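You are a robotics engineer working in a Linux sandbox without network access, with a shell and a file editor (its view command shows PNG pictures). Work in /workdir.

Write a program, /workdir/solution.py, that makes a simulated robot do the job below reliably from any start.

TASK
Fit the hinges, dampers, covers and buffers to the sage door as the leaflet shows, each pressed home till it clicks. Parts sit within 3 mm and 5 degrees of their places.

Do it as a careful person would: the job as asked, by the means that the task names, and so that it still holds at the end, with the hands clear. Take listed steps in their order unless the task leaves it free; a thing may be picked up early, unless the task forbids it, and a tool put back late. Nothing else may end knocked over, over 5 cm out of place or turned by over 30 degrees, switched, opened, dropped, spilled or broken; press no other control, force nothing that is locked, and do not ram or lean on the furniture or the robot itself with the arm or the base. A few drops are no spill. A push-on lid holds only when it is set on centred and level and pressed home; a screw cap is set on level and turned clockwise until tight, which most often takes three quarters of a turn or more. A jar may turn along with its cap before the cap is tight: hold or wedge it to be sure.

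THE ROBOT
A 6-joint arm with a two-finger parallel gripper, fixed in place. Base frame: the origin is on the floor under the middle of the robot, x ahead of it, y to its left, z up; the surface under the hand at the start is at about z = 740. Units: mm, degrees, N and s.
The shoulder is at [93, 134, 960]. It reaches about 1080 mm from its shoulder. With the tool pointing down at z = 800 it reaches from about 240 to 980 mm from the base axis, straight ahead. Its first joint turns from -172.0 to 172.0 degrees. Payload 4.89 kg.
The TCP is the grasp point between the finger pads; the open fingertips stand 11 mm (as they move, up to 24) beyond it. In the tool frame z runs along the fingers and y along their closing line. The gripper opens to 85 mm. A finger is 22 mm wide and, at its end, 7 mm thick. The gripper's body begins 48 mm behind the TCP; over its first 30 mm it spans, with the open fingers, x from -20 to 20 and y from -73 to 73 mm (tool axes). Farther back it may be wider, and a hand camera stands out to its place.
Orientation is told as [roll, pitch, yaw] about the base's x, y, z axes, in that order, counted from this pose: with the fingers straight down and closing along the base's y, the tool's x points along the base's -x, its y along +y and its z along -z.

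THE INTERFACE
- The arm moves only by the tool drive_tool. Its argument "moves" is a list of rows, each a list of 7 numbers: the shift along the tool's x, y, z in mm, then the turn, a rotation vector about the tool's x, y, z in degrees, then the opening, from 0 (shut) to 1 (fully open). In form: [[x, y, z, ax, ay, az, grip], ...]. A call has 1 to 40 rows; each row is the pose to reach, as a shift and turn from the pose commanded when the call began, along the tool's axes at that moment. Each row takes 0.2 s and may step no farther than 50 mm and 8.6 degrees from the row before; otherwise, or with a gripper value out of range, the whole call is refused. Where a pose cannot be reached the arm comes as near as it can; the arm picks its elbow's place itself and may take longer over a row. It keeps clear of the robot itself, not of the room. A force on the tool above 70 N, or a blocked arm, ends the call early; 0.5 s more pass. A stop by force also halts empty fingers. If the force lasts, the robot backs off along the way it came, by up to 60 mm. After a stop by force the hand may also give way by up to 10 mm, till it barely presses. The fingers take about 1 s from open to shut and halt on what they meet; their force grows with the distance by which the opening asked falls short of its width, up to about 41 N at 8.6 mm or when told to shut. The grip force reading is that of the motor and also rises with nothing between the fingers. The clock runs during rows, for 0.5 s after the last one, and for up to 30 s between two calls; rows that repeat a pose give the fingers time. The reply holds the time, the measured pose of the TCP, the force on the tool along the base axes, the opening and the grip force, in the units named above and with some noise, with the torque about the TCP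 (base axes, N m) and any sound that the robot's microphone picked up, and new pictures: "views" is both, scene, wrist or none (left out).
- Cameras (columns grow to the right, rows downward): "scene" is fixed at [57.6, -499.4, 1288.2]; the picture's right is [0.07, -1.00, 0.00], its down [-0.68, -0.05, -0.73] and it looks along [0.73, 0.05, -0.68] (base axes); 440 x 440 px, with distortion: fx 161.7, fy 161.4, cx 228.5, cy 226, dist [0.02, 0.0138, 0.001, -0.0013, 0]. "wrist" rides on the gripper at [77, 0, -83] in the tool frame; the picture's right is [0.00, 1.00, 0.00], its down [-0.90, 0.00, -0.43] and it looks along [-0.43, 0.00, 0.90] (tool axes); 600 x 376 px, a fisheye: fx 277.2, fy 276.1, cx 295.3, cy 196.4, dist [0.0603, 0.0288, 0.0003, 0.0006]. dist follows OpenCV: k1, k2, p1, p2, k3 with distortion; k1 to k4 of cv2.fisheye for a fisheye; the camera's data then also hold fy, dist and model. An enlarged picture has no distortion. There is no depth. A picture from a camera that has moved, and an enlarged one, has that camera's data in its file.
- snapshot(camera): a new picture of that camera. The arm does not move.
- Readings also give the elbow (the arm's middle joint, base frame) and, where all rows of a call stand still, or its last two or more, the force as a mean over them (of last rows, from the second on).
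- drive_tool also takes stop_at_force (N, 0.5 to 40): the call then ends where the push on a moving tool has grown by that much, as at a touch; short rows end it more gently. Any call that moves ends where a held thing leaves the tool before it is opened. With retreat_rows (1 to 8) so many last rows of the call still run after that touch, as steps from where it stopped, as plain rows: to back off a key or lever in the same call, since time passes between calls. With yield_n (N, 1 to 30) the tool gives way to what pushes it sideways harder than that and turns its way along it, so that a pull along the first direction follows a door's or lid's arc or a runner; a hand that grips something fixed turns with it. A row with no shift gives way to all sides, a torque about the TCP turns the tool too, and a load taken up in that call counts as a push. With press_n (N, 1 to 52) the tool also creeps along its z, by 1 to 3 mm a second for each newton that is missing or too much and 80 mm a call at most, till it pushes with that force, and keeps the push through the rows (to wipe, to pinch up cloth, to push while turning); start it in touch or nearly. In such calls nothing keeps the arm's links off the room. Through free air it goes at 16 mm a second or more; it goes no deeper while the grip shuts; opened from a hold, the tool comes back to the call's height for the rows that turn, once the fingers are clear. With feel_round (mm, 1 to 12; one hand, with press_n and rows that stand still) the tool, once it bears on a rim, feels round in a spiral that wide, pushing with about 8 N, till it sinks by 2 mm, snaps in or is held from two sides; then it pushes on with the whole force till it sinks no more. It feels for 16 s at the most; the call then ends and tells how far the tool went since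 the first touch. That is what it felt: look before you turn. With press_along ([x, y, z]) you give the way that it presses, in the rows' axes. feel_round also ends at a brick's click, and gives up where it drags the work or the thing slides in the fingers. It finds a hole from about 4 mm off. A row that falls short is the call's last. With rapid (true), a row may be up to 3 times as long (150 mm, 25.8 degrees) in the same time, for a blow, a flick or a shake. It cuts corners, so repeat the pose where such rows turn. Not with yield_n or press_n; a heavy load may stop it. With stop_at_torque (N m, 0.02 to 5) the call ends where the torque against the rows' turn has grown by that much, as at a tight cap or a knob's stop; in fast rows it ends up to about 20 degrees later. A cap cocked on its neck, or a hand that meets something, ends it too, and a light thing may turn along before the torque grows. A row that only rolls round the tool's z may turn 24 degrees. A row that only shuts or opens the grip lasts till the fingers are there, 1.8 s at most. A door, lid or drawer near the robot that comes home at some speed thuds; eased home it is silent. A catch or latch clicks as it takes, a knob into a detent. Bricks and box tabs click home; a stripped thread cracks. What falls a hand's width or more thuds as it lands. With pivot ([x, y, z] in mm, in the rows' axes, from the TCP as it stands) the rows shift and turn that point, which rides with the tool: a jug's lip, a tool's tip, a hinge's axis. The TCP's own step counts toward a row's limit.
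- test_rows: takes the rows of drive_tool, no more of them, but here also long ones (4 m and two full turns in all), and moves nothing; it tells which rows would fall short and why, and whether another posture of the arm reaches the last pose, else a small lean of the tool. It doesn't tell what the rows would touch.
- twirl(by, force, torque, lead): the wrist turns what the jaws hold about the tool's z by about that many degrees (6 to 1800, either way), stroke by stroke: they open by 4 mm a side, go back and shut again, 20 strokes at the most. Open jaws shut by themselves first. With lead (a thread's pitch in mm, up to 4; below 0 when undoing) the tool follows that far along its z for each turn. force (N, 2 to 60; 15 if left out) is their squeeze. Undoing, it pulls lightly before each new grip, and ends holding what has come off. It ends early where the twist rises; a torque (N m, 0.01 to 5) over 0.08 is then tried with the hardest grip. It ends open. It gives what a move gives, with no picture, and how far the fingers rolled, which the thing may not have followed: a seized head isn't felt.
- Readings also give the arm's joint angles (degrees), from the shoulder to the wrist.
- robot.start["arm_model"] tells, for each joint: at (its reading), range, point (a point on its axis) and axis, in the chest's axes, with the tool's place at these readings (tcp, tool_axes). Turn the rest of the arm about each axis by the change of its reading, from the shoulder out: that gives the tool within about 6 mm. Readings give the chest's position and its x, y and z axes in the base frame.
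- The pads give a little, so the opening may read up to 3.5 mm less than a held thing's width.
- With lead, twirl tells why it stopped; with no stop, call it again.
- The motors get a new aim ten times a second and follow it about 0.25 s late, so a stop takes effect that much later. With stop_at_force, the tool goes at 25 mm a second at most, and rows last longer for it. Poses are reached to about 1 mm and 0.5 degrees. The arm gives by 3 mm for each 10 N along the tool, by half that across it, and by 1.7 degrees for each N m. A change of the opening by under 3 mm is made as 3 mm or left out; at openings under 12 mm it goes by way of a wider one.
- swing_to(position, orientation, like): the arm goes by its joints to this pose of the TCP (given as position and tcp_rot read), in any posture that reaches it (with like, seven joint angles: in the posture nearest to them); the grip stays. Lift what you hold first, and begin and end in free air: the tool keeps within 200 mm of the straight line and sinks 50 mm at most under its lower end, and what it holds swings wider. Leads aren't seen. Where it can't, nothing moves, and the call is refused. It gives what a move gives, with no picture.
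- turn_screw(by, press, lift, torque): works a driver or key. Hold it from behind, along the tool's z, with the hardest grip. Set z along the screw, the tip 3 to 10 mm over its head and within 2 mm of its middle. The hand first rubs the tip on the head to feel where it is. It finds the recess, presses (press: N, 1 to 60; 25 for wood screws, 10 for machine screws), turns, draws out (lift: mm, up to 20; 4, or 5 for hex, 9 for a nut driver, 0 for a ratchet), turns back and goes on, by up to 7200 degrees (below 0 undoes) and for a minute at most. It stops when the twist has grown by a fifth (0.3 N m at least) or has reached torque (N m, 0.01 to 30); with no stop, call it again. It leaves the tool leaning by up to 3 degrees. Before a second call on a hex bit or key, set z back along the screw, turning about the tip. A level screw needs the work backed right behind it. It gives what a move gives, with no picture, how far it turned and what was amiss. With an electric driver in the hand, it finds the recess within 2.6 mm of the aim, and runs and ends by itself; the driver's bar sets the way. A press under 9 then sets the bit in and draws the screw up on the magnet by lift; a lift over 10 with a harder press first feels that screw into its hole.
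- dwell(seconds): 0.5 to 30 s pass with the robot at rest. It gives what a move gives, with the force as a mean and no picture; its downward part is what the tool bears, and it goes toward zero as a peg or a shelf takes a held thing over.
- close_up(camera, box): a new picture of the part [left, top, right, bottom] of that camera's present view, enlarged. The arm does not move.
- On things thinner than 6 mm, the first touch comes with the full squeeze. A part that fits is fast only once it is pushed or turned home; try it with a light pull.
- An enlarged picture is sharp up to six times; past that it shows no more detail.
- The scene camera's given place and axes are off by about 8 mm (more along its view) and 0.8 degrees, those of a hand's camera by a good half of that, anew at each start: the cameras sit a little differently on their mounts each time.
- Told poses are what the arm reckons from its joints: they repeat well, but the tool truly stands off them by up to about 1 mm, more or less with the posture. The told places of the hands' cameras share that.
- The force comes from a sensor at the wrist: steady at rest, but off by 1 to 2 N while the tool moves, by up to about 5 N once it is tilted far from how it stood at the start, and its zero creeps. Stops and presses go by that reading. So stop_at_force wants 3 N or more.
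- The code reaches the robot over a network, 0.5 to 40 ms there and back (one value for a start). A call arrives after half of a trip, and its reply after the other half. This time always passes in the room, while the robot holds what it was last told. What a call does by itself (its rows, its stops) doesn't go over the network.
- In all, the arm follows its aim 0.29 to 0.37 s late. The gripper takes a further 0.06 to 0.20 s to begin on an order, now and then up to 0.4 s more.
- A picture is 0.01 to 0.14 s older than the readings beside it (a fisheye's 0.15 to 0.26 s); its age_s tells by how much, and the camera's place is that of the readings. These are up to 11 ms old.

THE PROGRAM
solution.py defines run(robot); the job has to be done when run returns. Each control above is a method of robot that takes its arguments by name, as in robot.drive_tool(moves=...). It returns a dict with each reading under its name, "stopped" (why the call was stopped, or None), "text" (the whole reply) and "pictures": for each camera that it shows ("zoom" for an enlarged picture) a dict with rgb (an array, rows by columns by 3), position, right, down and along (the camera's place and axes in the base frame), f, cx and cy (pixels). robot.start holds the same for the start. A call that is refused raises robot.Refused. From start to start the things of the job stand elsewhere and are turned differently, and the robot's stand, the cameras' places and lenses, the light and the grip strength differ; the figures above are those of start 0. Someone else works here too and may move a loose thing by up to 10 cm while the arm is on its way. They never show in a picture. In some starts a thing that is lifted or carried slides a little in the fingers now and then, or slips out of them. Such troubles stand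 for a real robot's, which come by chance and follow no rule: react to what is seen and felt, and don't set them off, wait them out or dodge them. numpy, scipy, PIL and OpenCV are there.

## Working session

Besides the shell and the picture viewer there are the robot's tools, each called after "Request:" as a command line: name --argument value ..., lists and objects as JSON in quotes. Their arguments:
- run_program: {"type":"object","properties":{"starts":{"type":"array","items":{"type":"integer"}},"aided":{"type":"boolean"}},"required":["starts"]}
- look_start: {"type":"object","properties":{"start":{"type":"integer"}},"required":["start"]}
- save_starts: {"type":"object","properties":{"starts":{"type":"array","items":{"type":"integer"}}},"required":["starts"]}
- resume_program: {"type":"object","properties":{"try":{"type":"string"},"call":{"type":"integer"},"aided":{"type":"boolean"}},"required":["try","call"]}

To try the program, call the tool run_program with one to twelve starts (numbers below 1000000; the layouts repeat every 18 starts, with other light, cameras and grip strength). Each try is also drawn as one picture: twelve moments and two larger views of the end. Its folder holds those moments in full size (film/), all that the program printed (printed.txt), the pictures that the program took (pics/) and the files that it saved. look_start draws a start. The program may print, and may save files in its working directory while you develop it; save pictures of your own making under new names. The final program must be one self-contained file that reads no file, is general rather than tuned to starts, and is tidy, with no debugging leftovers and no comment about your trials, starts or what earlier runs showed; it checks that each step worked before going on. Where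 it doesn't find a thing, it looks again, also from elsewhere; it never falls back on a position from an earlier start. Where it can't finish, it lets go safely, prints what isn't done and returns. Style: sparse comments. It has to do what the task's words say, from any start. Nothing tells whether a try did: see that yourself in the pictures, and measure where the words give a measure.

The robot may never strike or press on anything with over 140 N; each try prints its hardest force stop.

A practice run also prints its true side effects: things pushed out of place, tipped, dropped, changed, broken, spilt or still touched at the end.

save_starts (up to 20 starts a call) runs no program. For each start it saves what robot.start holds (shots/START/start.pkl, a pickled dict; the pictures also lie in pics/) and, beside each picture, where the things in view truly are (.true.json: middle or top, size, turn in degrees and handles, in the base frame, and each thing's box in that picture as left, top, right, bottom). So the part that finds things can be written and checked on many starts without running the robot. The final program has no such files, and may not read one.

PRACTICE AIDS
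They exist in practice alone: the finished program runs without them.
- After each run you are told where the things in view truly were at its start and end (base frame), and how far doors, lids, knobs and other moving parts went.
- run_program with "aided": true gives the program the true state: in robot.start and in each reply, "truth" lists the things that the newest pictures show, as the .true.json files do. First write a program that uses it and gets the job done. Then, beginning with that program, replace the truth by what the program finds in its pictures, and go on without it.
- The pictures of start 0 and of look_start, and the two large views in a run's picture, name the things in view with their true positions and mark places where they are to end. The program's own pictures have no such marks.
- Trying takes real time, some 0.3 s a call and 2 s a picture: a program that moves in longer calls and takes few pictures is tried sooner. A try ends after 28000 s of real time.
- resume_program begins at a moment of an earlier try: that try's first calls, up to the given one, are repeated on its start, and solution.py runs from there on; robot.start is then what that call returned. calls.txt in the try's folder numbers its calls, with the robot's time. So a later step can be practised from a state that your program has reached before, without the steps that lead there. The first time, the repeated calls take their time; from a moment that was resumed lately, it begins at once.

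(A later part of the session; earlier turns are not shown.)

```bash
cd /workdir; cat src/e_arm.py src/f_room.py src/g_door.py
```

```text
# ---------------------------------------------------------------- the arm

DOWN = np.diag([-1.0, 1.0, -1.0])
GRIP = pose(R=np.c_[-EY, -EX, -EZ])
OPEN = 85.0


def fingertip(width):
    """How far the fingertips stand beyond the TCP at an opening."""
    return np.sqrt(57.15 ** 2 - (width / 2 - 6) ** 2) - 33


@lru_cache(64)
def hand_balls(width):
    """The hand as rows of x, y, z and radius, in the tool's frame."""
    tip, half = fingertip(width), width / 2
    balls = [(88, 0, -98, 27), (55, 0, -115, 14), (0, 0, -115, 40), (0, 0, -150, 42), (0, 0, -195, 42)]
    balls += [(-52, y, z, 8) for y in (-7, 7) for z in (-84, -100, -114)]
    inner, outer = np.array([half + 7, tip - 44]), np.array([half + 25, tip - 49])
    root, knuckle = np.array([12.7, -77]), np.array([52 + min(half, 32) / 3, -59 - 0.55 * half])
    for s in (-1, 1):
        balls += [(x, s * (half + y), tip, 0) for x in np.linspace(-11, 11, 5) for y in (0, 6.5)]
        balls += [(x, s * (half + y), tip - back, 0) for x in (-11, 11) for y in (0, 6.5) for back in (5, 10)]
        balls += [(x, s * (half + 13.5), tip - 6, 0) for x in (-7.5, 7.5)]
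        balls += [(x, s * (half + 7), tip - back, 6.5) for x in (-4.5, 4.5) for back in (17, 30)]
        for a, b, share, x in ((inner, root, 0, 7), (inner, root, 0.35, 12), (inner, root, 0.7, 13),
                               (outer, knuckle, 0, 7), (outer, knuckle, 0.35, 7), (outer, knuckle, 0.7, 7),
                               (outer, knuckle, 1, 7)):
            y, z = a + share * (b - a)
            balls += [(-x, s * y, z, 7), (x, s * y, z, 7)]
        balls.append((0, s * 20, -76, 20))
    return np.array([(x, y, z, r and r + 1.5) for x, y, z, r in balls])


def finger_shape(width):
    """What of the hand can hide things from its camera."""
    tip, half = fingertip(width), width / 2
    parts = [box(-38, 38, -42, 42, -85, -62, gap=99)]
    for s in (-1, 1):
        parts.append(box(-20, 20, *sorted((0, s * (half + 34))), -85, tip - 56 - (OPEN - width) / 12, gap=99))
        for x, y0, y1, z0, z1 in ((11, 0, 7.5, -38, 0), (9, 7, 14, -38, -6), (15, 2, 34, -75, -36)):
            a, b = sorted((s * (half + y0), s * (half + y1)))
            parts.append(box(-x, x, a, b, tip + z0, tip + z1, gap=99))
    return Shape(parts)


class Kinematics:
    """Joint angles and tool poses of the arm, with its elbow up."""

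    def __init__(self, start):
        model = start["arm_model"]
        used = [0, 1, 3, 4, 5, 6]
        points, axes = np.array(model["point"])[used], np.array(model["axis"])[used]
        self.low, self.high = np.array(model["range"], float)[used].T
        self.base = np.array(start["chest position"]) + points[0]
        across = unit(axes[1])
        planar = points - np.outer(points @ across, across)
        self.upper, self.fore = norm(planar[2] - planar[1]), norm(planar[3] - planar[2])
        self.offset = (points[4] - points[0]) @ across
        self.link = abs((points[5] - points[4]) @ unit(axes[4]))
        self.length = (model["tcp"] - points[4]) @ unit(axes[5])

    def forward(self, q):
        """The tool's pose, and balls round the wrist and the forearm."""
        a = np.radians(q)
        out = np.array([np.cos(a[0]), np.sin(a[0]), 0])
        across = np.array([-out[1], out[0], 0])
        elbow = self.base + self.upper * (np.sin(a[1]) * out + np.cos(a[1]) * EZ)
        wrist = elbow + self.fore * (np.sin(a[1] + a[2]) * out + np.cos(a[1] + a[2]) * EZ)
        c, s = np.cos(a[3] - a[1] - a[2]), np.sin(a[3] - a[1] - a[2])
        link = c * out + s * EZ
        z = np.sin(a[4]) * (s * out - c * EZ) + np.cos(a[4]) * across
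        x = -np.cos(a[5]) * link - np.sin(a[5]) * np.cross(z, link)
        corner = wrist + self.offset * across
        hub = corner + self.link * link
        balls = np.c_[[hub - 15 * z, corner - 15 * link, wrist, 0.7 * wrist + 0.3 * elbow], [52, 52, 58, 45]]
        return pose(hub + self.length * z, np.c_[x, np.cross(z, x), z]), balls

    def inverse(self, T, side=1):
        """The joint angles for a pose, with the wrist bent to one side, or None if out of reach."""
        z = T[:3, 2]
        hub = T[:3, 3] - self.length * z - self.base
        far = np.hypot(hub[0], hub[1])
        if far < self.offset + 20:
            return None
        q0 = np.arctan2(hub[1], hub[0]) - np.arcsin(self.offset / far)
        out = np.array([np.cos(q0), np.sin(q0), 0])
        across = np.array([-out[1], out[0], 0])
        link = side * np.cross(z, across)
        bend = norm(link)
        link = unit(link)
        wrist = hub - self.link * link
        c = ((wrist @ out) ** 2 + wrist[2] ** 2 - self.upper ** 2 - self.fore ** 2) / (2 * self.upper * self.fore)
        if abs(c) > 1:
            return None
        q2 = np.arccos(c)
        q1 = np.arctan2(wrist @ out, wrist[2]) - np.arctan2(self.fore * np.sin(q2), self.upper + self.fore * c)
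        q = np.degrees([q0, q1, q2, q1 + q2 + np.arctan2(link[2], link @ out), np.arctan2(side * bend, z @ across),
                        np.arctan2(-T[:3, 0] @ np.cross(z, link), -T[:3, 0] @ link)])
        q[3] = (q[3] + 76) % 360 - 76
        return q

    def solve(self, T, side=1, spare=1.0):
        """As inverse, but None also near a joint's limit, a stretched elbow or a straight wrist."""
        q = self.inverse(T, side)
        margin = spare * np.array([3, 3, 14, 3, 3, 2])
        if q is None or np.any(q < self.low + margin) or np.any(q > self.high - np.minimum(margin, 4)):
            return None
        return q if abs(np.sin(np.radians(q[4]))) > 0.25 * spare else None


class Arm:
    """The robot's moves and pictures, in base-frame poses."""

    def __init__(self, robot):
        self.robot = robot
        self.kin = Kinematics(robot.start)
        self.take(robot.start)
        self.aim, self.opening = self.tool, min(self.width, OPEN)
        self.lens = View(robot.start["pictures"]["wrist"])
        self.mount = inv(self.tool) @ self.lens.told
        self.fix = np.eye(4)
        self.clicks = 0

    def take(self, reply):
        self.reply = reply
        self.tool = pose(reply["position"], Rotation.from_euler("xyz", reply["tcp_rot"], degrees=True).as_matrix() @ DOWN)
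        self.joints = np.delete(np.array(reply["joint angles"], float), 2)
        self.side = 1 if self.joints[4] > 0 else -1
        self.width = reply["gripper_width"]
        self.force = np.array(reply.get("mean force", reply["force"]), float)
        self.stopped = reply["stopped"]

    @property
    def eye(self):
        """The hand camera's pose in the tool's frame."""
        return self.mount @ self.fix

    def drive(self, poses, opening=None, **options):
        if opening is not None:
            self.opening = float(np.clip(opening, 0, OPEN))
        back = inv(self.aim)
        rows = [[*map(float, twist(back @ T)), self.opening / OPEN] for T in poses]
        self.take(self.robot.drive_tool(moves=rows, **options))
        # rows count from the commanded pose, round which the measured one scatters a little
        miss = twist(inv(poses[-1]) @ self.tool)
        if "press_n" in options and not self.stopped:
            self.aim = shift(0, 0, self.tool[2, 3] - poses[-1][2, 3]) @ poses[-1]
        else:
            self.aim = poses[-1] @ nudge(0.25 * miss) if not self.stopped and norm(miss) < 1.5 else self.tool
        self.clicks += any(word in self.reply["text"].partition("heard:")[2] for word in ("snap", "click"))
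        return not self.stopped

    def line(self, goal, step=40.0, start=None):
        """Poses along the straight way to goal."""
        start = self.aim if start is None else start
        way = twist(inv(start) @ goal)
        n = int(max(1, np.ceil(norm(way[:3]) / step), np.ceil(norm(way[3:]) / 7.5)))
        return [start @ nudge(way * k / n) for k in range(1, n + 1)]

    def follow(self, poses, opening=None, settle=1, **options):
        """Drives through any number of poses. False if something stopped the arm."""
        poses = list(poses) + [poses[-1]] * settle
        while poses:
            n = 1
            while n < min(len(poses), 40) and norm(twist(inv(self.tool) @ poses[n])[3:]) < 150:
                n += 1
            if not self.drive(poses[:n], opening, **options):
                return False
            poses = poses[n:]
        return True

    def picture(self, points, margin=10):
        """An enlarged picture of the hand camera that holds these points."""
        uv = self.lens.pixels(apply(inv(self.tool @ self.eye), points))
        low, high = uv.min(0) - margin, uv.max(0) + margin
        half = np.minimum(np.maximum((high - low) / 2, 48), (self.lens.size - 2) / 2)
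        middle = np.clip((low + high) / 2, half, self.lens.size - half)
        reply = self.robot.close_up(camera="wrist", box=[int(v) for v in np.r_[middle - half, middle + half]])
        self.last = reply
        view = View(reply["pictures"]["zoom"], self.fix)
        view.tool = view.told @ inv(self.mount)
        view.hand = (finger_shape(self.width), inv(self.eye))
        return view


# ---------------------------------------------------------------- getting about

class Trouble(Exception):
    """A step that didn't work."""


class Thing:
    """A shape at its place in the room, with its sides counted wider by doubt. A part of the job has a kind."""

    def __init__(self, shape, at, kind=None, doubt=1.2):
        self.shape, self.kind, self.doubt = shape, kind, doubt
        self.fitted = False
        self.move(at)

    def move(self, at):
        prisms = self.shape.prisms
        self.pose = at
        self.middle, self.corners = apply(at, self.shape.middle), apply(at, self.shape.corners)
        self.radius = np.linalg.norm(self.corners - self.middle, axis=1).max() + self.doubt
        self.normals = np.vstack([p.normals for p in prisms]) @ at[:3, :3].T
        self.offsets = (np.concatenate([p.offsets for p in prisms]) + self.normals @ at[:3, 3]
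                        + self.doubt * np.hypot(*self.normals[:, :2].T))
        self.starts = np.cumsum([0] + [len(p.offsets) for p in prisms[:-1]])

    def distances(self, points):
        return np.maximum.reduceat(self.normals @ points.T - self.offsets[:, None], self.starts).min(0)


class Room:
    """What the arm has to keep clear of, and ways round it."""

    def __init__(self, arm):
        self.arm = arm
        self.table = TABLE
        self.things = []
        self.held, self.hold = None, None  # the part in the fingers, and its pose in the tool's frame
        self.leads = []  # where to look for parts that are lost from sight

    def add(self, *args, **kw):
        self.things.append(Thing(*args, **kw))
        return self.things[-1]

    def lose(self, part):
        self.things.remove(part)
        self.leads.append(np.r_[part.middle[:2], self.ground(part.middle) + 8])

    def parts(self, kind):
        return [t for t in self.things if t.kind is kind]

    def balls(self, *widths):
        """The hand at some openings, with what it holds."""
        balls = [hand_balls(w) for w in set(widths)]
        if self.held:
            balls.append(np.c_[apply(self.hold, self.held.shape.corners), np.zeros(len(self.held.corners))])
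        return np.vstack(balls)

    def distances(self, points, without=(), reach=90):
        """How far each point is from the table, or from the nearest thing within reach."""
        gap = points[:, 2] - self.table
        for thing in self.things:
            if thing not in without:
                near = np.linalg.norm(points - thing.middle, axis=1) < thing.radius + reach
                if near.any():
                    gap[near] = np.minimum(gap[near], thing.distances(points[near]))
        return gap

    def ground(self, point):
        """The height of the table, the jig, the door or the hinge rest at a point."""
        tops = [apply(t.pose, p.corners)[:, 2].max() for t in self.things if t.shape in (JIG, REST) for p in t.shape.prisms]
        probes = np.array([(*point[:2], z - 0.5) for z in tops + [self.table]])
        return probes[self.distances(probes, [t for t in self.things if t.kind]) < 0, 2].max() + 0.5

    def lies_flat(self, part):
        bottom = part.corners[:, 2].min()
        return (part.kind is not HINGES and abs(bottom - self.ground(part.middle)) < 1.5
                and any(angle(part.pose[2, :3], (rest @ same)[2, :3]) < 6 for rest in part.kind.rests for same in part.kind.turns))

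    def clearance(self, q, balls, without=()):
        """The least gap of the arm at joint angles q, with these balls on its tool."""
        T, links = self.arm.kin.forward(q)
        points = np.vstack([apply(T, balls[:, :3]), links[:, :3]])
        return float((self.distances(points, without) - np.r_[balls[:, 3], links[:, 3] + 5]).min())

    def arc(self, qa, qb, pace):
        """Joint angles evenly between two postures, each within a row of the last."""
        kin = self.arm.kin
        probes = [kin.forward(qa + (qb - qa) * k / 6)[0] for k in range(7)]
        steps = np.array([twist(inv(a) @ b) for a, b in zip(probes, probes[1:])])
        longest = max(np.linalg.norm(steps[:, :3], axis=1).max() / 44, np.linalg.norm(steps[:, 3:], axis=1).max() / 7.6)
        n = int(max(1, np.ceil(6 * longest / pace)))
        return [qa + (qb - qa) * k / n for k in range(1, n + 1)]

    def raised(self, T, z, side):
        """The posture for T lifted to z, drawn in as far as the reach asks."""
        kin = self.arm.kin
        inward = unit((kin.base - T[:3, 3]) * [1, 1, 0])
        for pull in (0, 10, 25, 50, 90):
            q = kin.solve(pose(inward * pull + EZ * max(0, z - T[2, 3])) @ T, side, 0.5)
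            if q is not None:
                return q
        return None

    def route(self, goal, balls, margin=14):
        """The postures to pass on the lowest free way from here to goal."""
        arm, kin = self.arm, self.arm.kin
        first, last = kin.inverse(arm.tool, arm.side), kin.inverse(goal, arm.side)
        if last is None:
            return None
        if first is None:
            first = arm.joints
        ends = [self.clearance(q, balls) for q in (first, last)]
        low = min(arm.tool[2, 3], goal[2, 3])
        for rise in (0, 20, 40, 65, 95, 130, 180, 240, 320):
            a, b = (first, last) if not rise else (self.raised(T, low + rise, arm.side) for T in (arm.tool, goal))
            if a is None or b is None:
                continue
            legs = [(first, a, min(margin, ends[0]) - 2), (a, b, margin if rise else min(margin, *ends) - 0.5),
                    (b, last, min(margin, ends[1]) - 2)]
            if all(self.clearance(q, balls) >= need for qa, qb, need in legs if np.abs(qa - qb).max() > 0.05
                   for q in self.arc(qa, qb, 0.45)):
                return [first, a, b, last]
        return None

    def travel(self, goal, opening=None):
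        """Goes to goal through free air."""
        arm = self.arm
        stops = self.route(goal, self.balls(arm.width, arm.width if opening is None else opening))
        if stops is None:
            raise Trouble("no free way for the arm")
        pace = 1.0 if self.held else 2.0
        poses = []
        for qa, qb in zip(stops, stops[1:]):
            if np.abs(qa - qb).max() > 0.05:
                poses += poses[-1:] + [arm.kin.forward(q)[0] for q in self.arc(qa, qb, pace)]
        if not arm.follow(poses[:-1] + [goal], opening, settle=2, rapid=not self.held):
            raise Trouble("the arm was stopped on its way")
        if norm(arm.tool[:3, 3] - goal[:3, 3]) > 5:
            raise Trouble("the arm fell short")

    def viewpoint(self, target, distance, azimuth, elevation, above=12):
        """The tool's pose in which its camera looks along azimuth, down at target."""
        R = spin(EZ * azimuth) @ spin(EY * (elevation - above - 64.5)) @ DOWN
        ray = spin(EZ * azimuth) @ spin(EY * elevation) @ EX
        return pose(np.asarray(target) - distance * ray - R @ self.arm.eye[:3, 3], R)

    def look_at(self, target, distance, azimuths, elevations, above=12, cost=None):
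        """Goes to the best free viewpoint. Earlier elevations are preferred, and little turning."""
        arm, options = self.arm, []
        balls = hand_balls(OPEN)
        for rank, elevation in enumerate(elevations):
            for azimuth in azimuths:
                T = self.viewpoint(target, distance, azimuth, elevation, above)
                q = arm.kin.solve(T, arm.side)
                if q is not None and self.clearance(q, balls) > 25:
                    options.append((60 * rank + 0.2 * np.abs(q - arm.joints).max() + (cost(azimuth) if cost else 0), T))
        for _, T in sorted(options, key=lambda option: option[0])[:4]:
            if self.route(T, balls):
                return self.travel(T, OPEN)
        raise Trouble("no place to look from")


# ---------------------------------------------------------------- the door

def ring(centre, radius, n=12):
    a = np.arange(n) * 2 * np.pi / n
    return np.asarray(centre) + radius * np.c_[np.cos(a), np.sin(a), np.zeros(n)]


def hues(rgb, blur=1.2):
    """Warmth, greenness and lightness of each pixel."""
    r, g, b = np.log(cv2.GaussianBlur(rgb.astype(np.float32), (0, 0), blur) + 8).transpose(2, 0, 1)
    return np.dstack([r - b, g - (r + b) / 2, (r + g + b) / 3])


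def table_hue(view):
    """The table's colour in a picture, as the measure for the camera's colour cast."""
    h = hues(view.rgb).reshape(-1, 3)
    h = h[h[:, 2] > 4.2]
    return np.median(h[h[:, 0] > np.percentile(h[:, 0], 90) - 0.15], axis=0)


def door_blob(view, x0, x1, y0, y1, step):
    """The largest sage patch at the door's height: its outline, and the holes in it."""
    rgb, seen = view.plan(shift(0, 0, TABLE + DOOR_HEIGHT), x0, x1, y0, y1, step)
    warm, green, light = (hues(rgb) - table_hue(view)).transpose(2, 0, 1)
    sage = (warm < -0.17) & (green > 0.05) & (light > -0.8) & seen
    mask = cv2.morphologyEx(sage.astype(np.uint8), cv2.MORPH_OPEN, np.ones((3, 3)))
    outlines = cv2.findContours(mask, cv2.RETR_EXTERNAL, cv2.CHAIN_APPROX_NONE)[0]
    outlines = [o for o in outlines if 15000 < cv2.contourArea(o) * step ** 2 < 130000]
    return max(outlines, key=cv2.contourArea)[:, 0] * step + np.float32([x0, y0]) if outlines else None


def door_pose(view, near):
    """The door's pose from a picture that shows all of it."""
    outline = door_blob(view, near[0] - 400, near[0] + 400, near[1] - 400, near[1] + 400, 2)
    if outline is None:
        return None, near
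    (x, y), (long, short), yaw = cv2.minAreaRect(outline.astype(np.float32))
    if long < short:
        long, short, yaw = short, long, yaw + 90
    if abs(long - 360) > 45 or abs(short - 220) > 45:
        return None, np.array([x, y])
    best = []
    for guess in (flat(x, y, TABLE + DOOR_HEIGHT, yaw + flip) for flip in (0, 180)):
        def place(d):
            return [inv(view.pose) @ guess @ flat(*d)]
        d, _ = align([(view, DOOR, [view.hand])], place, [10, 10, 10, 3], [10, 6, 4, 2.5, 1.5])
        fitted = guess @ flat(*d)
        _, share = align([(view, DOOR_HOLES, [view.hand])], lambda e: [inv(view.pose) @ fitted @ nudge(e)], [2, 2, 2, 0.5, 0.5, 0.5], [3, 1.5])
        best.append((share, fitted))
    share, fitted = max(best, key=lambda b: b[0])
    return (fitted if share > 0.5 else None), np.array([x, y])


def find_door(arm, room):
    """Finds the door, first roughly from the scene camera, then from above."""
    outline = door_blob(View(arm.robot.start["pictures"]["scene"]), -300, 1100, -1100, 1100, 5)
    leads = [] if outline is None else [np.array(cv2.minAreaRect(outline.astype(np.float32))[0])]
    leads += [680 * np.array([np.cos(a), np.sin(a)]) for a in np.radians([0, 40, -40, 80, -80])]
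    for near in leads:
        for _ in range(3):
            azimuth = heading(near)
            room.look_at([*near, TABLE + DOOR_HEIGHT], 400, [azimuth], [80, 70, 60], 10)
            view = arm.picture(ring([*near, TABLE + DOOR_HEIGHT], 290))
            door, seen = door_pose(view, near)
            if door is not None:
                return door, view
            if norm(seen - near) < 20:
                break
            near = seen
    raise Trouble("the door was not found")


def feel_door(arm, room, door):
    """The door's pose, with its height taken by a touch of the shut fingers."""
    spot = door @ shift(0, 80, fingertip(0)) @ GRIP
    room.travel(spot @ shift(0, 0, -25), 0)
    if arm.follow(arm.line(spot @ shift(0, 0, 15), 3), stop_at_force=4):
        raise Trouble("the door was not felt")
    rise = arm.tool[2, 3] - spot[2, 3]
    arm.follow(arm.line(arm.tool @ shift(0, 0, -25)), settle=0)
    return shift(0, 0, rise) @ door


def calibrate(arm, room, door, first):
    """Finds how the hand camera truly sits, from the door's holes seen from several sides."""
    views = [first]
    ahead = heading(door[:3, 1])
    left, right = (apply(door, [*b, 0]) for b in BORES)
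    for spot, azimuth, elevation in ((right, -85, 50), (right, 0, 78), (left, 0, 48), (left, 85, 50)):
        room.look_at(spot, 190, [ahead + azimuth * k for k in (1, 0.8, 0.6)], [elevation, 60, 70],
                     cost=lambda a: abs(a - ahead - azimuth))
        views.append(arm.picture(ring(spot, 42)))
    jobs = [(v, DOOR, [v.hand]) for v in views]

    def place(x):
        return [inv(v.tool @ nudge(play) @ arm.mount @ nudge(x[:6])) @ door @ flat(*x[6:10])
                for v, play in zip(views, x[10:].reshape(-1, 6))]

    spread = [6, 6, 8, 0.7, 0.7, 0.7, 8, 8, 0.05, 1] + [0.15, 0.15, 0.15, 0.03, 0.03, 0.03] * len(views)
    x, share = align(jobs, place, spread, [12, 9, 6, 4, 2.5, 1.5, 1, 0.8])
    if share < 0.3:
        raise Trouble("the door's holes were not made out")
    arm.fix = nudge(x[:6])
    return door @ flat(*x[6:10])
```

```bash
cd /workdir; cat src/h_kinds.py src/i_sight.py src/j_plan.py src/k_scout.py
```

```text
# ---------------------------------------------------------------- the kinds of parts

class Jaw:
    """Two opposite faces to hold a part by.

    size is a face's half extent across and along the fingers, depth how far past its middle the tips go.
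    """

    def __init__(self, middle, width, size, depth, axes=np.eye(4)):
        self.frame = shift(*middle) @ axes @ GRIP
        self.width, self.depth = width, depth
        self.face = apply(self.frame, [(x, 0, z) for x in np.linspace(-size[0], size[0], 11)
                                       for z in np.linspace(-size[1], size[1], 11)])


class Kind:
    """A kind of part.

    downs are the ways it may lie, as the direction in its own frame that points down, the handiest first.
    turns leave it as it is; twins leave it looking much the same. It is fitted with its first jaw, at one
    of the pitches, to a seat in the frame of its hole or hinge, and pressed home at spot.
    """

    def __init__(self, name, shape, light, downs, jaws, spot, seat=(0, 0, 0), usual=1, turns=(0,), twins=(), hold=0.35,
                 pitches=(0, 10, -10, 20, -20)):
        self.name, self.shape, self.light, self.jaws, self.spot, self.pitches = name, shape, light, jaws, spot, pitches
        self.seat, self.usual, self.hold = shift(*seat), usual, hold
        self.turns = [turn(EZ, a) for a in turns]
        self.twins = [turn(EZ, a) for a in twins]
        self.rests = [resting(shape, down) for down in downs]


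def resting(shape, down):
    """The pose of a shape that lies over the origin of a level plane."""
    T = turn(unit(np.cross(down, -EZ) + 1e-6 * EX), angle(down, -EZ))
    x, y, _ = apply(T, shape.middle)
    return shift(-x, -y, -apply(T, shape.corners)[:, 2].min()) @ T


CROSS = turn(EZ, 90)
HINGES = Kind("hinge", HINGE, (-0.9, 0.9),
              [(0, 0.3, -0.954), -EZ, (0, -0.35, -0.94), (0.3, 0.2, -0.93), (-0.3, 0.2, -0.93),
               (0, -0.77, -0.64), (0, -0.56, 0.83), EZ, (0.68, 0, 0.73), (-0.68, 0, 0.73), (0.97, 0.26, 0), (-0.97, 0.26, 0)],
              [Jaw((0, y, 15), 17.8, (11, 7), 6) for y in (28, 46, 64)], (0, -12, 2), usual=5)
CUP_COVERS = Kind("cup cover", CUP_COVER, (-2.5, -0.3), [-EZ, -EY, EY, EZ],
                  [Jaw((0, 0, 0.5), 67.6, (11, 4), 2.8), Jaw((0, 0, 0.5), 22.6, (11, 4), 2.8, CROSS)],
                  (0, -1, 4.5), (0, -13.2, 3.5), twins=(180,))
DAMPERS = Kind("damper", DAMPER, (-1.1, 0.3), [-EZ, EY, EX, -EX, EZ],
               [Jaw((0, 0, 2.6), 23.4, (12, 10), 6.6), Jaw((0, -4, 7.5), 37.8, (3, 3), 5, CROSS),
                Jaw((0, 0, 2.6), 20.9, (12, 11), 9, turn(EY, 90))],
               (0, 0, 13.1), (0, 28.35, 22), twins=(180,))
ARM_COVERS = Kind("arm cover", ARM_COVER, (-2.5, -0.3), [-EZ, EX, EY, EZ],
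                  [Jaw((0, 0, -2.2), 23.4, (12, 5.7), 3.8), Jaw((0, 0, -2.2), 27.8, (11, 5.7), 3.8, CROSS)],
                  (0, 0, 3.5), (0, 60.45, 22), turns=(0, 180), twins=(90,))
BUFFERS = Kind("buffer", BUFFER, (-0.8, 0.9), [EX, EZ],
               [Jaw((0, 0, 3.1), 12.3, (0, 3), 4), Jaw((0, 0, -3.8), 4.7, (0, 2.2), 3)],
               (0, 0, 9.2), usual=2, hold=0.7, turns=range(0, 360, 10), pitches=(0, 80, -80))
KINDS = [HINGES, CUP_COVERS, DAMPERS, ARM_COVERS, BUFFERS]


# ---------------------------------------------------------------- finding things

# how far a pose may be off: on the level, in height, in tilt and in heading
LYING, LEANING, SEATED, LOOSE = (4, 0.2, 0.1, 8), (5, 6, 9, 8), (1.5, 0.05, 0.05, 0.8), (2, 1, 2, 3)
CLOSING = (3, 2, 1.5, 1, 0.7)
Spot = namedtuple("Spot", "patch uv point area radius light levels whole")


class Sight:
    """Finds the things on the table in pictures."""

    def __init__(self, arm, room, door, hue):
        self.arm, self.room, self.door, self.hue = arm, room, door, hue

    def scale(self, view):
        """Pixels to the millimetre in the middle of a picture."""
        return view.f[0] / norm(view.onto(view.centre, self.room.table)[0] - view.pose[:3, 3])

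    def screens(self, view, spot, without=()):
        near = [t for t in self.room.things if t not in without and t.distances(spot[None])[0] < 60]
        held = [(self.room.held.shape, inv(self.arm.eye) @ self.room.hold)] if self.room.held else []
        return [view.hand] + held + [(t.shape, inv(view.pose) @ t.pose) for t in near]

    def fit(self, views, shape, guess, spread, reaches, without=()):
        """The pose near guess in which a shape fits the pictures, and the share of its edges that do."""
        middle = apply(guess, shape.middle)

        def moved(x):
            return shift(*middle) @ nudge(x) @ shift(*-middle) @ guess

        jobs = [(view, shape, self.screens(view, middle, without)) for view in views]
        x, share = align(jobs, lambda x: [inv(view.pose) @ moved(x) for view in views], np.array(spread)[[0, 0, 1, 2, 2, 3]], reaches)
        return moved(x), share

    def refit(self, view, part):
        """Corrects the pose of a loose part from a new picture. False if it isn't there."""
        spread = LYING if self.room.lies_flat(part) else LEANING
        guesses = [part.pose] + [part.pose @ twin for twin in part.kind.twins if abs(part.pose[2, 2]) > 0.9]
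        fits = [self.fit([view], part.shape, guess, spread, CLOSING, [part]) for guess in guesses]
        # a seam can pass for an outline, so of two that fit the one that covers more wins
        scores = [share * view.silhouette(part.shape, inv(view.pose) @ T).sum() for T, share in fits]
        T, share = fits[np.argmax([1.03 * scores[0]] + scores[1:])]
        if share > 0.5:
            part.move(T)
        return share > 0.5

    def grey(self, view):
        """The pixels that are neither table, wood nor door, nor belong to a known thing."""
        tones = hues(view.rgb, 1.0) - self.hue
        warm, green, light = tones.transpose(2, 0, 1)
        small = np.clip(cv2.resize(warm, (100, 100), interpolation=cv2.INTER_AREA) * 200 + 128, 0, 255)
        window = min(61, int(self.scale(view) * 90 * 100 / view.size[0]) | 1)
        around = (cv2.resize(cv2.medianBlur(small.astype(np.uint8), window), warm.shape[::-1]) - 128.0) / 200
        back = inv(view.pose)
        on_door = view.silhouette(SLAB, back @ self.door, 3)
        mask = (warm < -0.11) & np.where(on_door, (green < 0.04) | (light < -0.7), (warm < around - 0.07) | (warm < -0.2))
        mask &= ~view.silhouette(*view.hand, 6) & ~view.silhouette(SCREWS, back @ self.door, 2)
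        for thing in self.room.things:
            if thing.shape not in (JIG, REST):
                mask &= ~view.silhouette(thing.shape, back @ thing.pose, 5)
        return cv2.morphologyEx(mask.astype(np.uint8), cv2.MORPH_OPEN, np.ones((3, 3))), tones

    def spots(self, view):
        """The unexplained grey patches of a part's size, largest first."""
        mask, tones = self.grey(view)
        eye = view.pose[:3, 3]
        join = int(7 * self.scale(view)) | 1
        count, labels = cv2.connectedComponents(cv2.morphologyEx(mask, cv2.MORPH_CLOSE, np.ones((join, join))))
        bench = (tones[..., 0] > -0.12) | view.silhouette(SLAB, inv(view.pose) @ self.door)
        hand = view.silhouette(*view.hand, 8)
        found = []
        for label in range(1, count):
            patch = (labels == label) & (mask > 0)
            uv = np.argwhere(patch)[:, ::-1]
            if len(uv) < 20 or view.rays(uv.mean(0))[0, 2] > -0.4:
                continue
            middle = (uv.min(0) + uv.max(0)) / 2
            levels = [z for z in self.room.table + np.array([40, 46, 12, 9, 0])
                      if any(abs(self.room.ground(p) - z) < 1 for p in ring(view.onto(middle, z + 6)[0], 5, 4))]
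            point = view.onto(middle, max(levels, default=self.room.table) + 8)[0]
            pixel = norm(point - eye) / view.f[0] * (view.rays(middle)[0] @ view.pose[:3, 2]) ** 1.5
            area, radius = len(uv) * pixel ** 2, np.linalg.norm(uv - middle, axis=1).max() * pixel
            rim = (cv2.dilate(patch.astype(np.uint8), np.ones((11, 11))) > 0) & (labels != label)
            if 40 < area < 6500 and radius < 120 and bench[rim].mean() > 0.55 and norm(point[:2]) < 1200:
                found.append(Spot(patch, middle, point, area, radius, np.median(tones[patch][:, 2]),
                                  levels or [self.room.table], view.inside(uv, 2).all() and not hand[patch].any()))
        return sorted(found, key=lambda spot: -spot.area)

    def identify(self, view, spot, kinds):
        """The kind and the pose of the part that makes a spot, or None."""
        edge_map = view.edge_map(max(2, round(1.3 * self.scale(view))))
        mask = self.grey(view)[0] > 0
        best = (0.55, None)
        for usual, level in ((True, True), (False, True), (True, False)):
            for kind in kinds:
                size = norm(np.ptp(kind.shape.corners, axis=0)) / 2
                if not kind.light[0] < spot.light < kind.light[1] or not 0.4 * size < spot.radius < 4 * size:
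                    continue
                reach = max(0.3 * size, spot.radius - 0.5 * size, 0.9 * size - spot.radius)
                spread = LYING if level and kind is not HINGES else LEANING
                for rest, z in product(kind.rests[:kind.usual] if usual else kind.rests[kind.usual:], spot.levels):
                    x, y, _ = view.onto(spot.uv, z + apply(rest, kind.shape.middle)[2] + 5 * (kind is HINGES))[0]
                    guesses = [flat(x, y, z + 5 * (kind is HINGES), yaw) @ rest for yaw in range(0, 360, 10)]
                    for guess in search(view, edge_map, kind.shape, guesses, reach, max(1.5, reach / 9))[:3]:
                        T, share = self.fit([view], kind.shape, guess, spread, [1 + size / 14, 1 + size / 20, 2, 1.5, 1, 1])
                        covered = view.silhouette(kind.shape, inv(view.pose) @ T)
                        filled = mask[covered].mean() / (0.55 if kind is HINGES else 0.8) if covered.any() else 0
                        score = share * min(1, filled) * (0.6 + 0.4 * covered[spot.patch].mean()) + 0.06 * (usual + level - 1)
                        if score > best[0]:
                            best = (score, (kind, T))
            if best[0] > (0.85 if usual and best[1] and best[1][0] is not HINGES else 0.7):
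                break
        self.score = best[0]
        return best[1]

    def fixture(self, view, shape, guesses, reach, without=()):
        """The best fit of a large thing that stands on the table."""
        found = search(view, view.edge_map(4), shape, guesses, reach, 6)[:4]
        return max((self.fit([view], shape, T, [8, 0.2, 0.1, 4], [8, 5, 3, 2], without) for T in found), key=lambda f: f[1])

    def wood(self, view):
        """The area and the middle of the largest patch of wood beside the jig."""
        warm, green, _ = (hues(view.rgb, 2.0) - self.hue).transpose(2, 0, 1)
        mask = (warm > -0.06) & (green > 0.025) & ~view.silhouette(JIG, inv(view.pose) @ self.door, 5)
        mask = cv2.morphologyEx((mask & ~view.silhouette(*view.hand, 6)).astype(np.uint8), cv2.MORPH_OPEN, np.ones((9, 9)))
        count, _, stats, middles = cv2.connectedComponentsWithStats(mask)
        patches = [(stats[i, 4], view.onto(middles[i], self.room.table + 12)[0]) for i in range(1, count)]
        return max([p for p in patches if norm(p[1][:2]) < 1200], key=lambda p: p[0], default=(0, None))


# ---------------------------------------------------------------- choosing grips

# grip is the tool's pose in the part's frame; goal is where the part is then taken
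Plan = namedtuple("Plan", "cost grip width opening goal")
GAP = 0.6
RELEASE = 9


class Planner:
    """Finds grips that serve both to pick a part up and to put it down."""

    def __init__(self, arm, room):
        self.arm, self.room = arm, room
        self.failed = []  # poses of the tool at picks that came to nothing

    def depth(self, T, widths, most, part):
        """How far the tool can go on from T, up to most, with the fingertips clear of all but the part."""
        tips = np.vstack([hand_balls(w)[hand_balls(w)[:, 3] == 0, :3] for w in widths])
        while most > -3:
            lack = GAP - self.room.distances(apply(T, tips) + most * T[:3, 2], [part], 3).min()
            if lack <= 0:
                return most
            most -= np.ceil(4 * lack) / 4
        return -np.inf

    def leeway(self, T, widths, part):
        """The least gap of the hand and the wrist at T; below zero if there is no way down to T."""
        balls = np.vstack([hand_balls(w) for w in widths])
        for rise in (40, 22, 10, 0):
            q = self.arm.kin.solve(shift(0, 0, rise) @ T, self.arm.side)
            if q is None or self.room.clearance(q, balls, [part]) < GAP - 0.01:
                return -1
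        return self.room.clearance(q, balls[balls[:, 3] > 0], [part])

    def candidates(self, kind, start, fitting):
        """Grips, as yet at no depth, that point down on a part lying at start. The plainest come first."""
        found = []
        offsets = (0, 4.5, -4.5) if fitting and kind is not BUFFERS else (0, 4.5, -4.5, 9, -9)
        for (rank, jaw), same in product(enumerate(kind.jaws[:1] if fitting else kind.jaws), kind.turns):
            frame = start @ same @ jaw.frame
            if abs(frame[2, 1]) > (0.6 if kind is HINGES else 0.1):
                continue
            for pitch, flip in product(kind.pitches if fitting else range(-180, 180, 10), (0, 180)):
                lean = angle((frame @ turn(EY, pitch))[:3, 2], -EZ)
                for skew in (0,) if fitting or lean > 15 or len(kind.turns) > 2 and start[2, 2] < -0.9 else (0, 20, -20, 40, -40):
                    for offset in offsets if lean < 85 else ():
                        cost = 25 * rank + 0.5 * lean + abs(pitch) * fitting + flip / 12 + abs(offset) + 2.5 * abs(skew)
                        found.append((cost, jaw, same, skew, (pitch, flip, offset)))
        return sorted(found, key=lambda c: c[0])

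    def landing(self, part, goals, jaw, grip, covered, depth, hold):
        """The best of the goals for a grip, with its cost and the depth that it allows, or None."""
        widths, options, best = (jaw.width, jaw.width + RELEASE), [], None
        for goal in goals:
            end = goal @ grip
            q = self.arm.kin.solve(end, self.arm.side)
            if q is not None:
                options.append((0.3 * angle(end[:3, 2], -EZ) + 20 * abs(np.cos(np.radians(q[4]))), goal, end))
        for cost, goal, end in sorted(options, key=lambda option: option[0]):
            if best and cost + 60 * np.mean(covered > depth) > best[0] - 3:
                break
            both = self.depth(end, widths, depth, part)
            if np.mean(covered <= both) > hold:
                spare = self.leeway(end @ shift(0, 0, both), widths, part)
                cost += 60 * np.mean(covered > both) + 2 * max(0, 8 - spare)
                if spare >= 0 and (not best or cost < best[0]):
                    best = cost, both, goal
        return best

    def plan(self, part, goals, fitting, slight=False):
        """The best plan that takes a part to one of the goals, or None. A slight grip has less of it under the pads."""
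        kind, best, landings = part.kind, None, {}
        hold = kind.hold * (0.4 if slight else 1)
        goals = np.array([goal @ same for goal in goals for same in kind.turns])
        for cost, jaw, same, skew, (pitch, flip, offset) in self.candidates(kind, part.pose, fitting):
            if best and cost + min(l[0] for l in landings.values() if l) >= best.cost + 10:
                break
            grip = jaw.frame @ turn(EY, pitch) @ turn(EZ, flip + skew) @ shift(offset, 0, -fingertip(jaw.width))
            T = part.pose @ same @ grip
            ends = goals @ grip
            usable = (ends[:, 2, 2] < -0.1) & (np.abs(ends[:, 2, 1]) < 0.05 + 0.3 * bool(skew))
            if skew:
                usable &= np.abs(ends[:, 2, 2] - T[2, 2]) < 0.03
            # the depth from which each point of the face lies under the pads
            face = apply(inv(grip), jaw.face)
            covered = np.where(np.abs(face[:, 0]) < 11, face[:, 2] - fingertip(jaw.width) + 1, np.inf)
            if np.mean(covered <= jaw.depth) <= hold or not usable.any() or self.arm.kin.solve(T, self.arm.side) is None:
                continue
            for slack in (20, 9):
                widths = (jaw.width, min(jaw.width + slack / 2, OPEN - 1), min(jaw.width + slack, OPEN - 1))
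                depth = self.depth(T, widths, jaw.depth, part)
                way = (jaw, skew, pitch, flip, offset, depth)
                if np.mean(covered <= depth) <= hold or not landings.get(way, True):
                    continue
                balls = hand_balls(widths[2] if skew else jaw.width + 3.8)
                if (part.distances(apply(T @ shift(0, 0, depth), balls[:, :3])) < balls[:, 3] - 3.5 * (balls[:, 3] > 0)).any():
                    continue
                leeway = self.leeway(T @ shift(0, 0, depth), widths, part)
                if leeway < 0:
                    continue
                if way not in landings:
                    landings[way] = self.landing(part, goals[usable], jaw, grip, covered, depth, hold)
                if landings[way]:
                    more, both, goal = landings[way]
                    cost += more + 10 * (slack < 20) + 2 * max(0, 6 - leeway)
                    cost += 15 * sum(norm(twist(inv(T) @ F)) < 12 for F in self.failed)
                    if not best or cost < best.cost - 1:
                        best = Plan(cost, same @ grip @ shift(0, 0, both), jaw.width, widths[2], goal @ inv(same))
                break
        return best


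# ---------------------------------------------------------------- keeping stock

BEHIND = Shape([box(-400, 400, 190, 600, -DOOR_HEIGHT, 230, gap=999)])
SURVEY = [(0, -20), (430, 130), (430, -150), (0, -230), (-430, -150), (-430, 130)]


class Scout:
    """Looks about, and keeps the room's list of things true."""

    def __init__(self, arm, room):
        self.arm, self.room = arm, room
        room.table = TABLE + 200
        door, first = find_door(arm, room)
        room.table = TABLE
        door = shift(0, 0, TABLE + DOOR_HEIGHT - door[2, 3]) @ door
        jig, self.rest, self.leaflet = room.add(JIG, door), None, room.add(BEHIND, door)
        self.door = calibrate(arm, room, feel_door(arm, room, door), first)
        room.table = self.door[2, 3] - DOOR_HEIGHT
        jig.move(self.door)
        self.sight = Sight(arm, room, self.door, table_hue(first))

    def look(self, point, distance, radius, bearing=0, elevations=(62, 52, 45)):
        """A picture round a point, or None if there is no place to take it from."""
        ahead = heading(point) + bearing
        try:
            self.room.look_at(point, distance, ahead + np.array([0, 25, -25, 50, -50, 80, -80]), elevations, 11,
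                              cost=lambda azimuth: abs(azimuth - ahead))
        except Trouble:
            return None
        return self.arm.picture(ring(point, radius))

    def complete(self):
        return all(len(self.room.parts(kind)) >= 2 for kind in KINDS)

    def find_leaflet(self):
        """Swaps the space that is kept free behind the door for the leaflet's true place."""
        guesses = [self.door @ flat(0, 320, -DOOR_HEIGHT, a) for a in range(-39, 40, 3)]
        for bearing in (0, 20, -20):
            self.room.look_at(apply(self.door, [0, 200, 0]), 450, [heading(self.door[:3, 1]) + bearing], [55, 45], 8)
            view = self.arm.picture(ring(apply(self.door, [0, 250, 50]), 330))
            T, share = self.sight.fixture(view, LEAFLET, guesses, 170, [self.leaflet])
            if share > 0.38:
                self.room.things.remove(self.leaflet)
                self.leaflet = self.room.add(LEAFLET, T, doubt=8)
                return

    def find_rest(self, views):
        point = max((self.sight.wood(view) for view in views), key=lambda patch: patch[0])[1]
        for bearing in () if point is None else (0, 40, -40):
            view = self.look(point, 330, 170, bearing)
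            if view:
                guesses = [flat(*point[:2], self.room.table, a) for a in range(0, 360, 4)]
                T, share = self.sight.fixture(view, REST, guesses, 70)
                if share > 0.42:
                    self.rest = self.room.add(REST, T)
                    return

    def survey(self, bearing):
        views = [self.look(apply(self.door, [x, y, -DOOR_HEIGHT]), 400, 240, bearing, (70, 60, 50, 45)) for x, y in SURVEY]
        views = [view for view in views if view]
        if views and not self.rest:
            self.find_rest(views)
        if self.leaflet.shape is BEHIND:
            self.find_leaflet()
        self.gather(views)

    def gather(self, views):
        """Looks closely at the likeliest spots in some pictures, until all parts are known."""
        def rank(spot):
            x, y, _ = np.abs(apply(inv(self.door), spot.point))
            return x > 580 or y > 335, not spot.whole, spot.area < 90

        visited = []
        for spot in sorted((spot for view in views for spot in self.sight.spots(view)), key=rank):
            known = any(t.distances(spot.point[None])[0] < 12 for t in self.room.things if t.kind)
            if not self.complete() and not known and all(norm(spot.point - point) > 30 for point in visited):
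                visited.append(spot.point)
                self.inspect(spot.point)

    def inspect(self, point):
        """Takes stock of the parts at a point, looking from other sides if something stays unexplained."""
        for bearing in (0, 70, -70):
            view = self.look(point, 220, 80, bearing)
            if not view:
                return
            found = self.take_stock(view)
            left = [s for s in self.sight.spots(view) if s.area > 60 and norm(s.point - point) < 50 + s.radius]
            if not left or self.complete() or any(part.distances(point[None])[0] < 25 for part in found):
                return
            point = left[0].point

    def take_stock(self, view):
        """Adds the parts that a close picture newly shows, and returns them."""
        found, tried = [], []
        while True:
            spots = [s for s in self.sight.spots(view) if s.whole and all(norm(s.point - p) > 4 for p in tried)]
            if not spots:
                return found
            tried.append(spots[0].point)
            match = self.sight.identify(view, spots[0], [k for k in KINDS if sum(t.fitted for t in self.room.parts(k)) < 2])
            if match:
                kind, T = match
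                middle = apply(T, kind.shape.middle)[None]
                if all(t.distances(middle)[0] > 2 for t in self.room.things if t.kind):
                    found.append(self.room.add(kind.shape, T, kind))

    def restock(self, kind):
        """Follows up the parts that were lost from sight, and searches until there is a loose one of a kind."""
        leads, self.room.leads = self.room.leads, []
        for point in leads:
            self.inspect(point)
            for bearing in (0, 60):
                view = None if self.complete() else self.look(point, 340, 190, bearing)
                if view:
                    self.gather([view])
        for bearing in (0, 35, -35):
            if leads and not bearing and not self.complete() or all(part.fitted for part in self.room.parts(kind)):
                self.survey(bearing)
```

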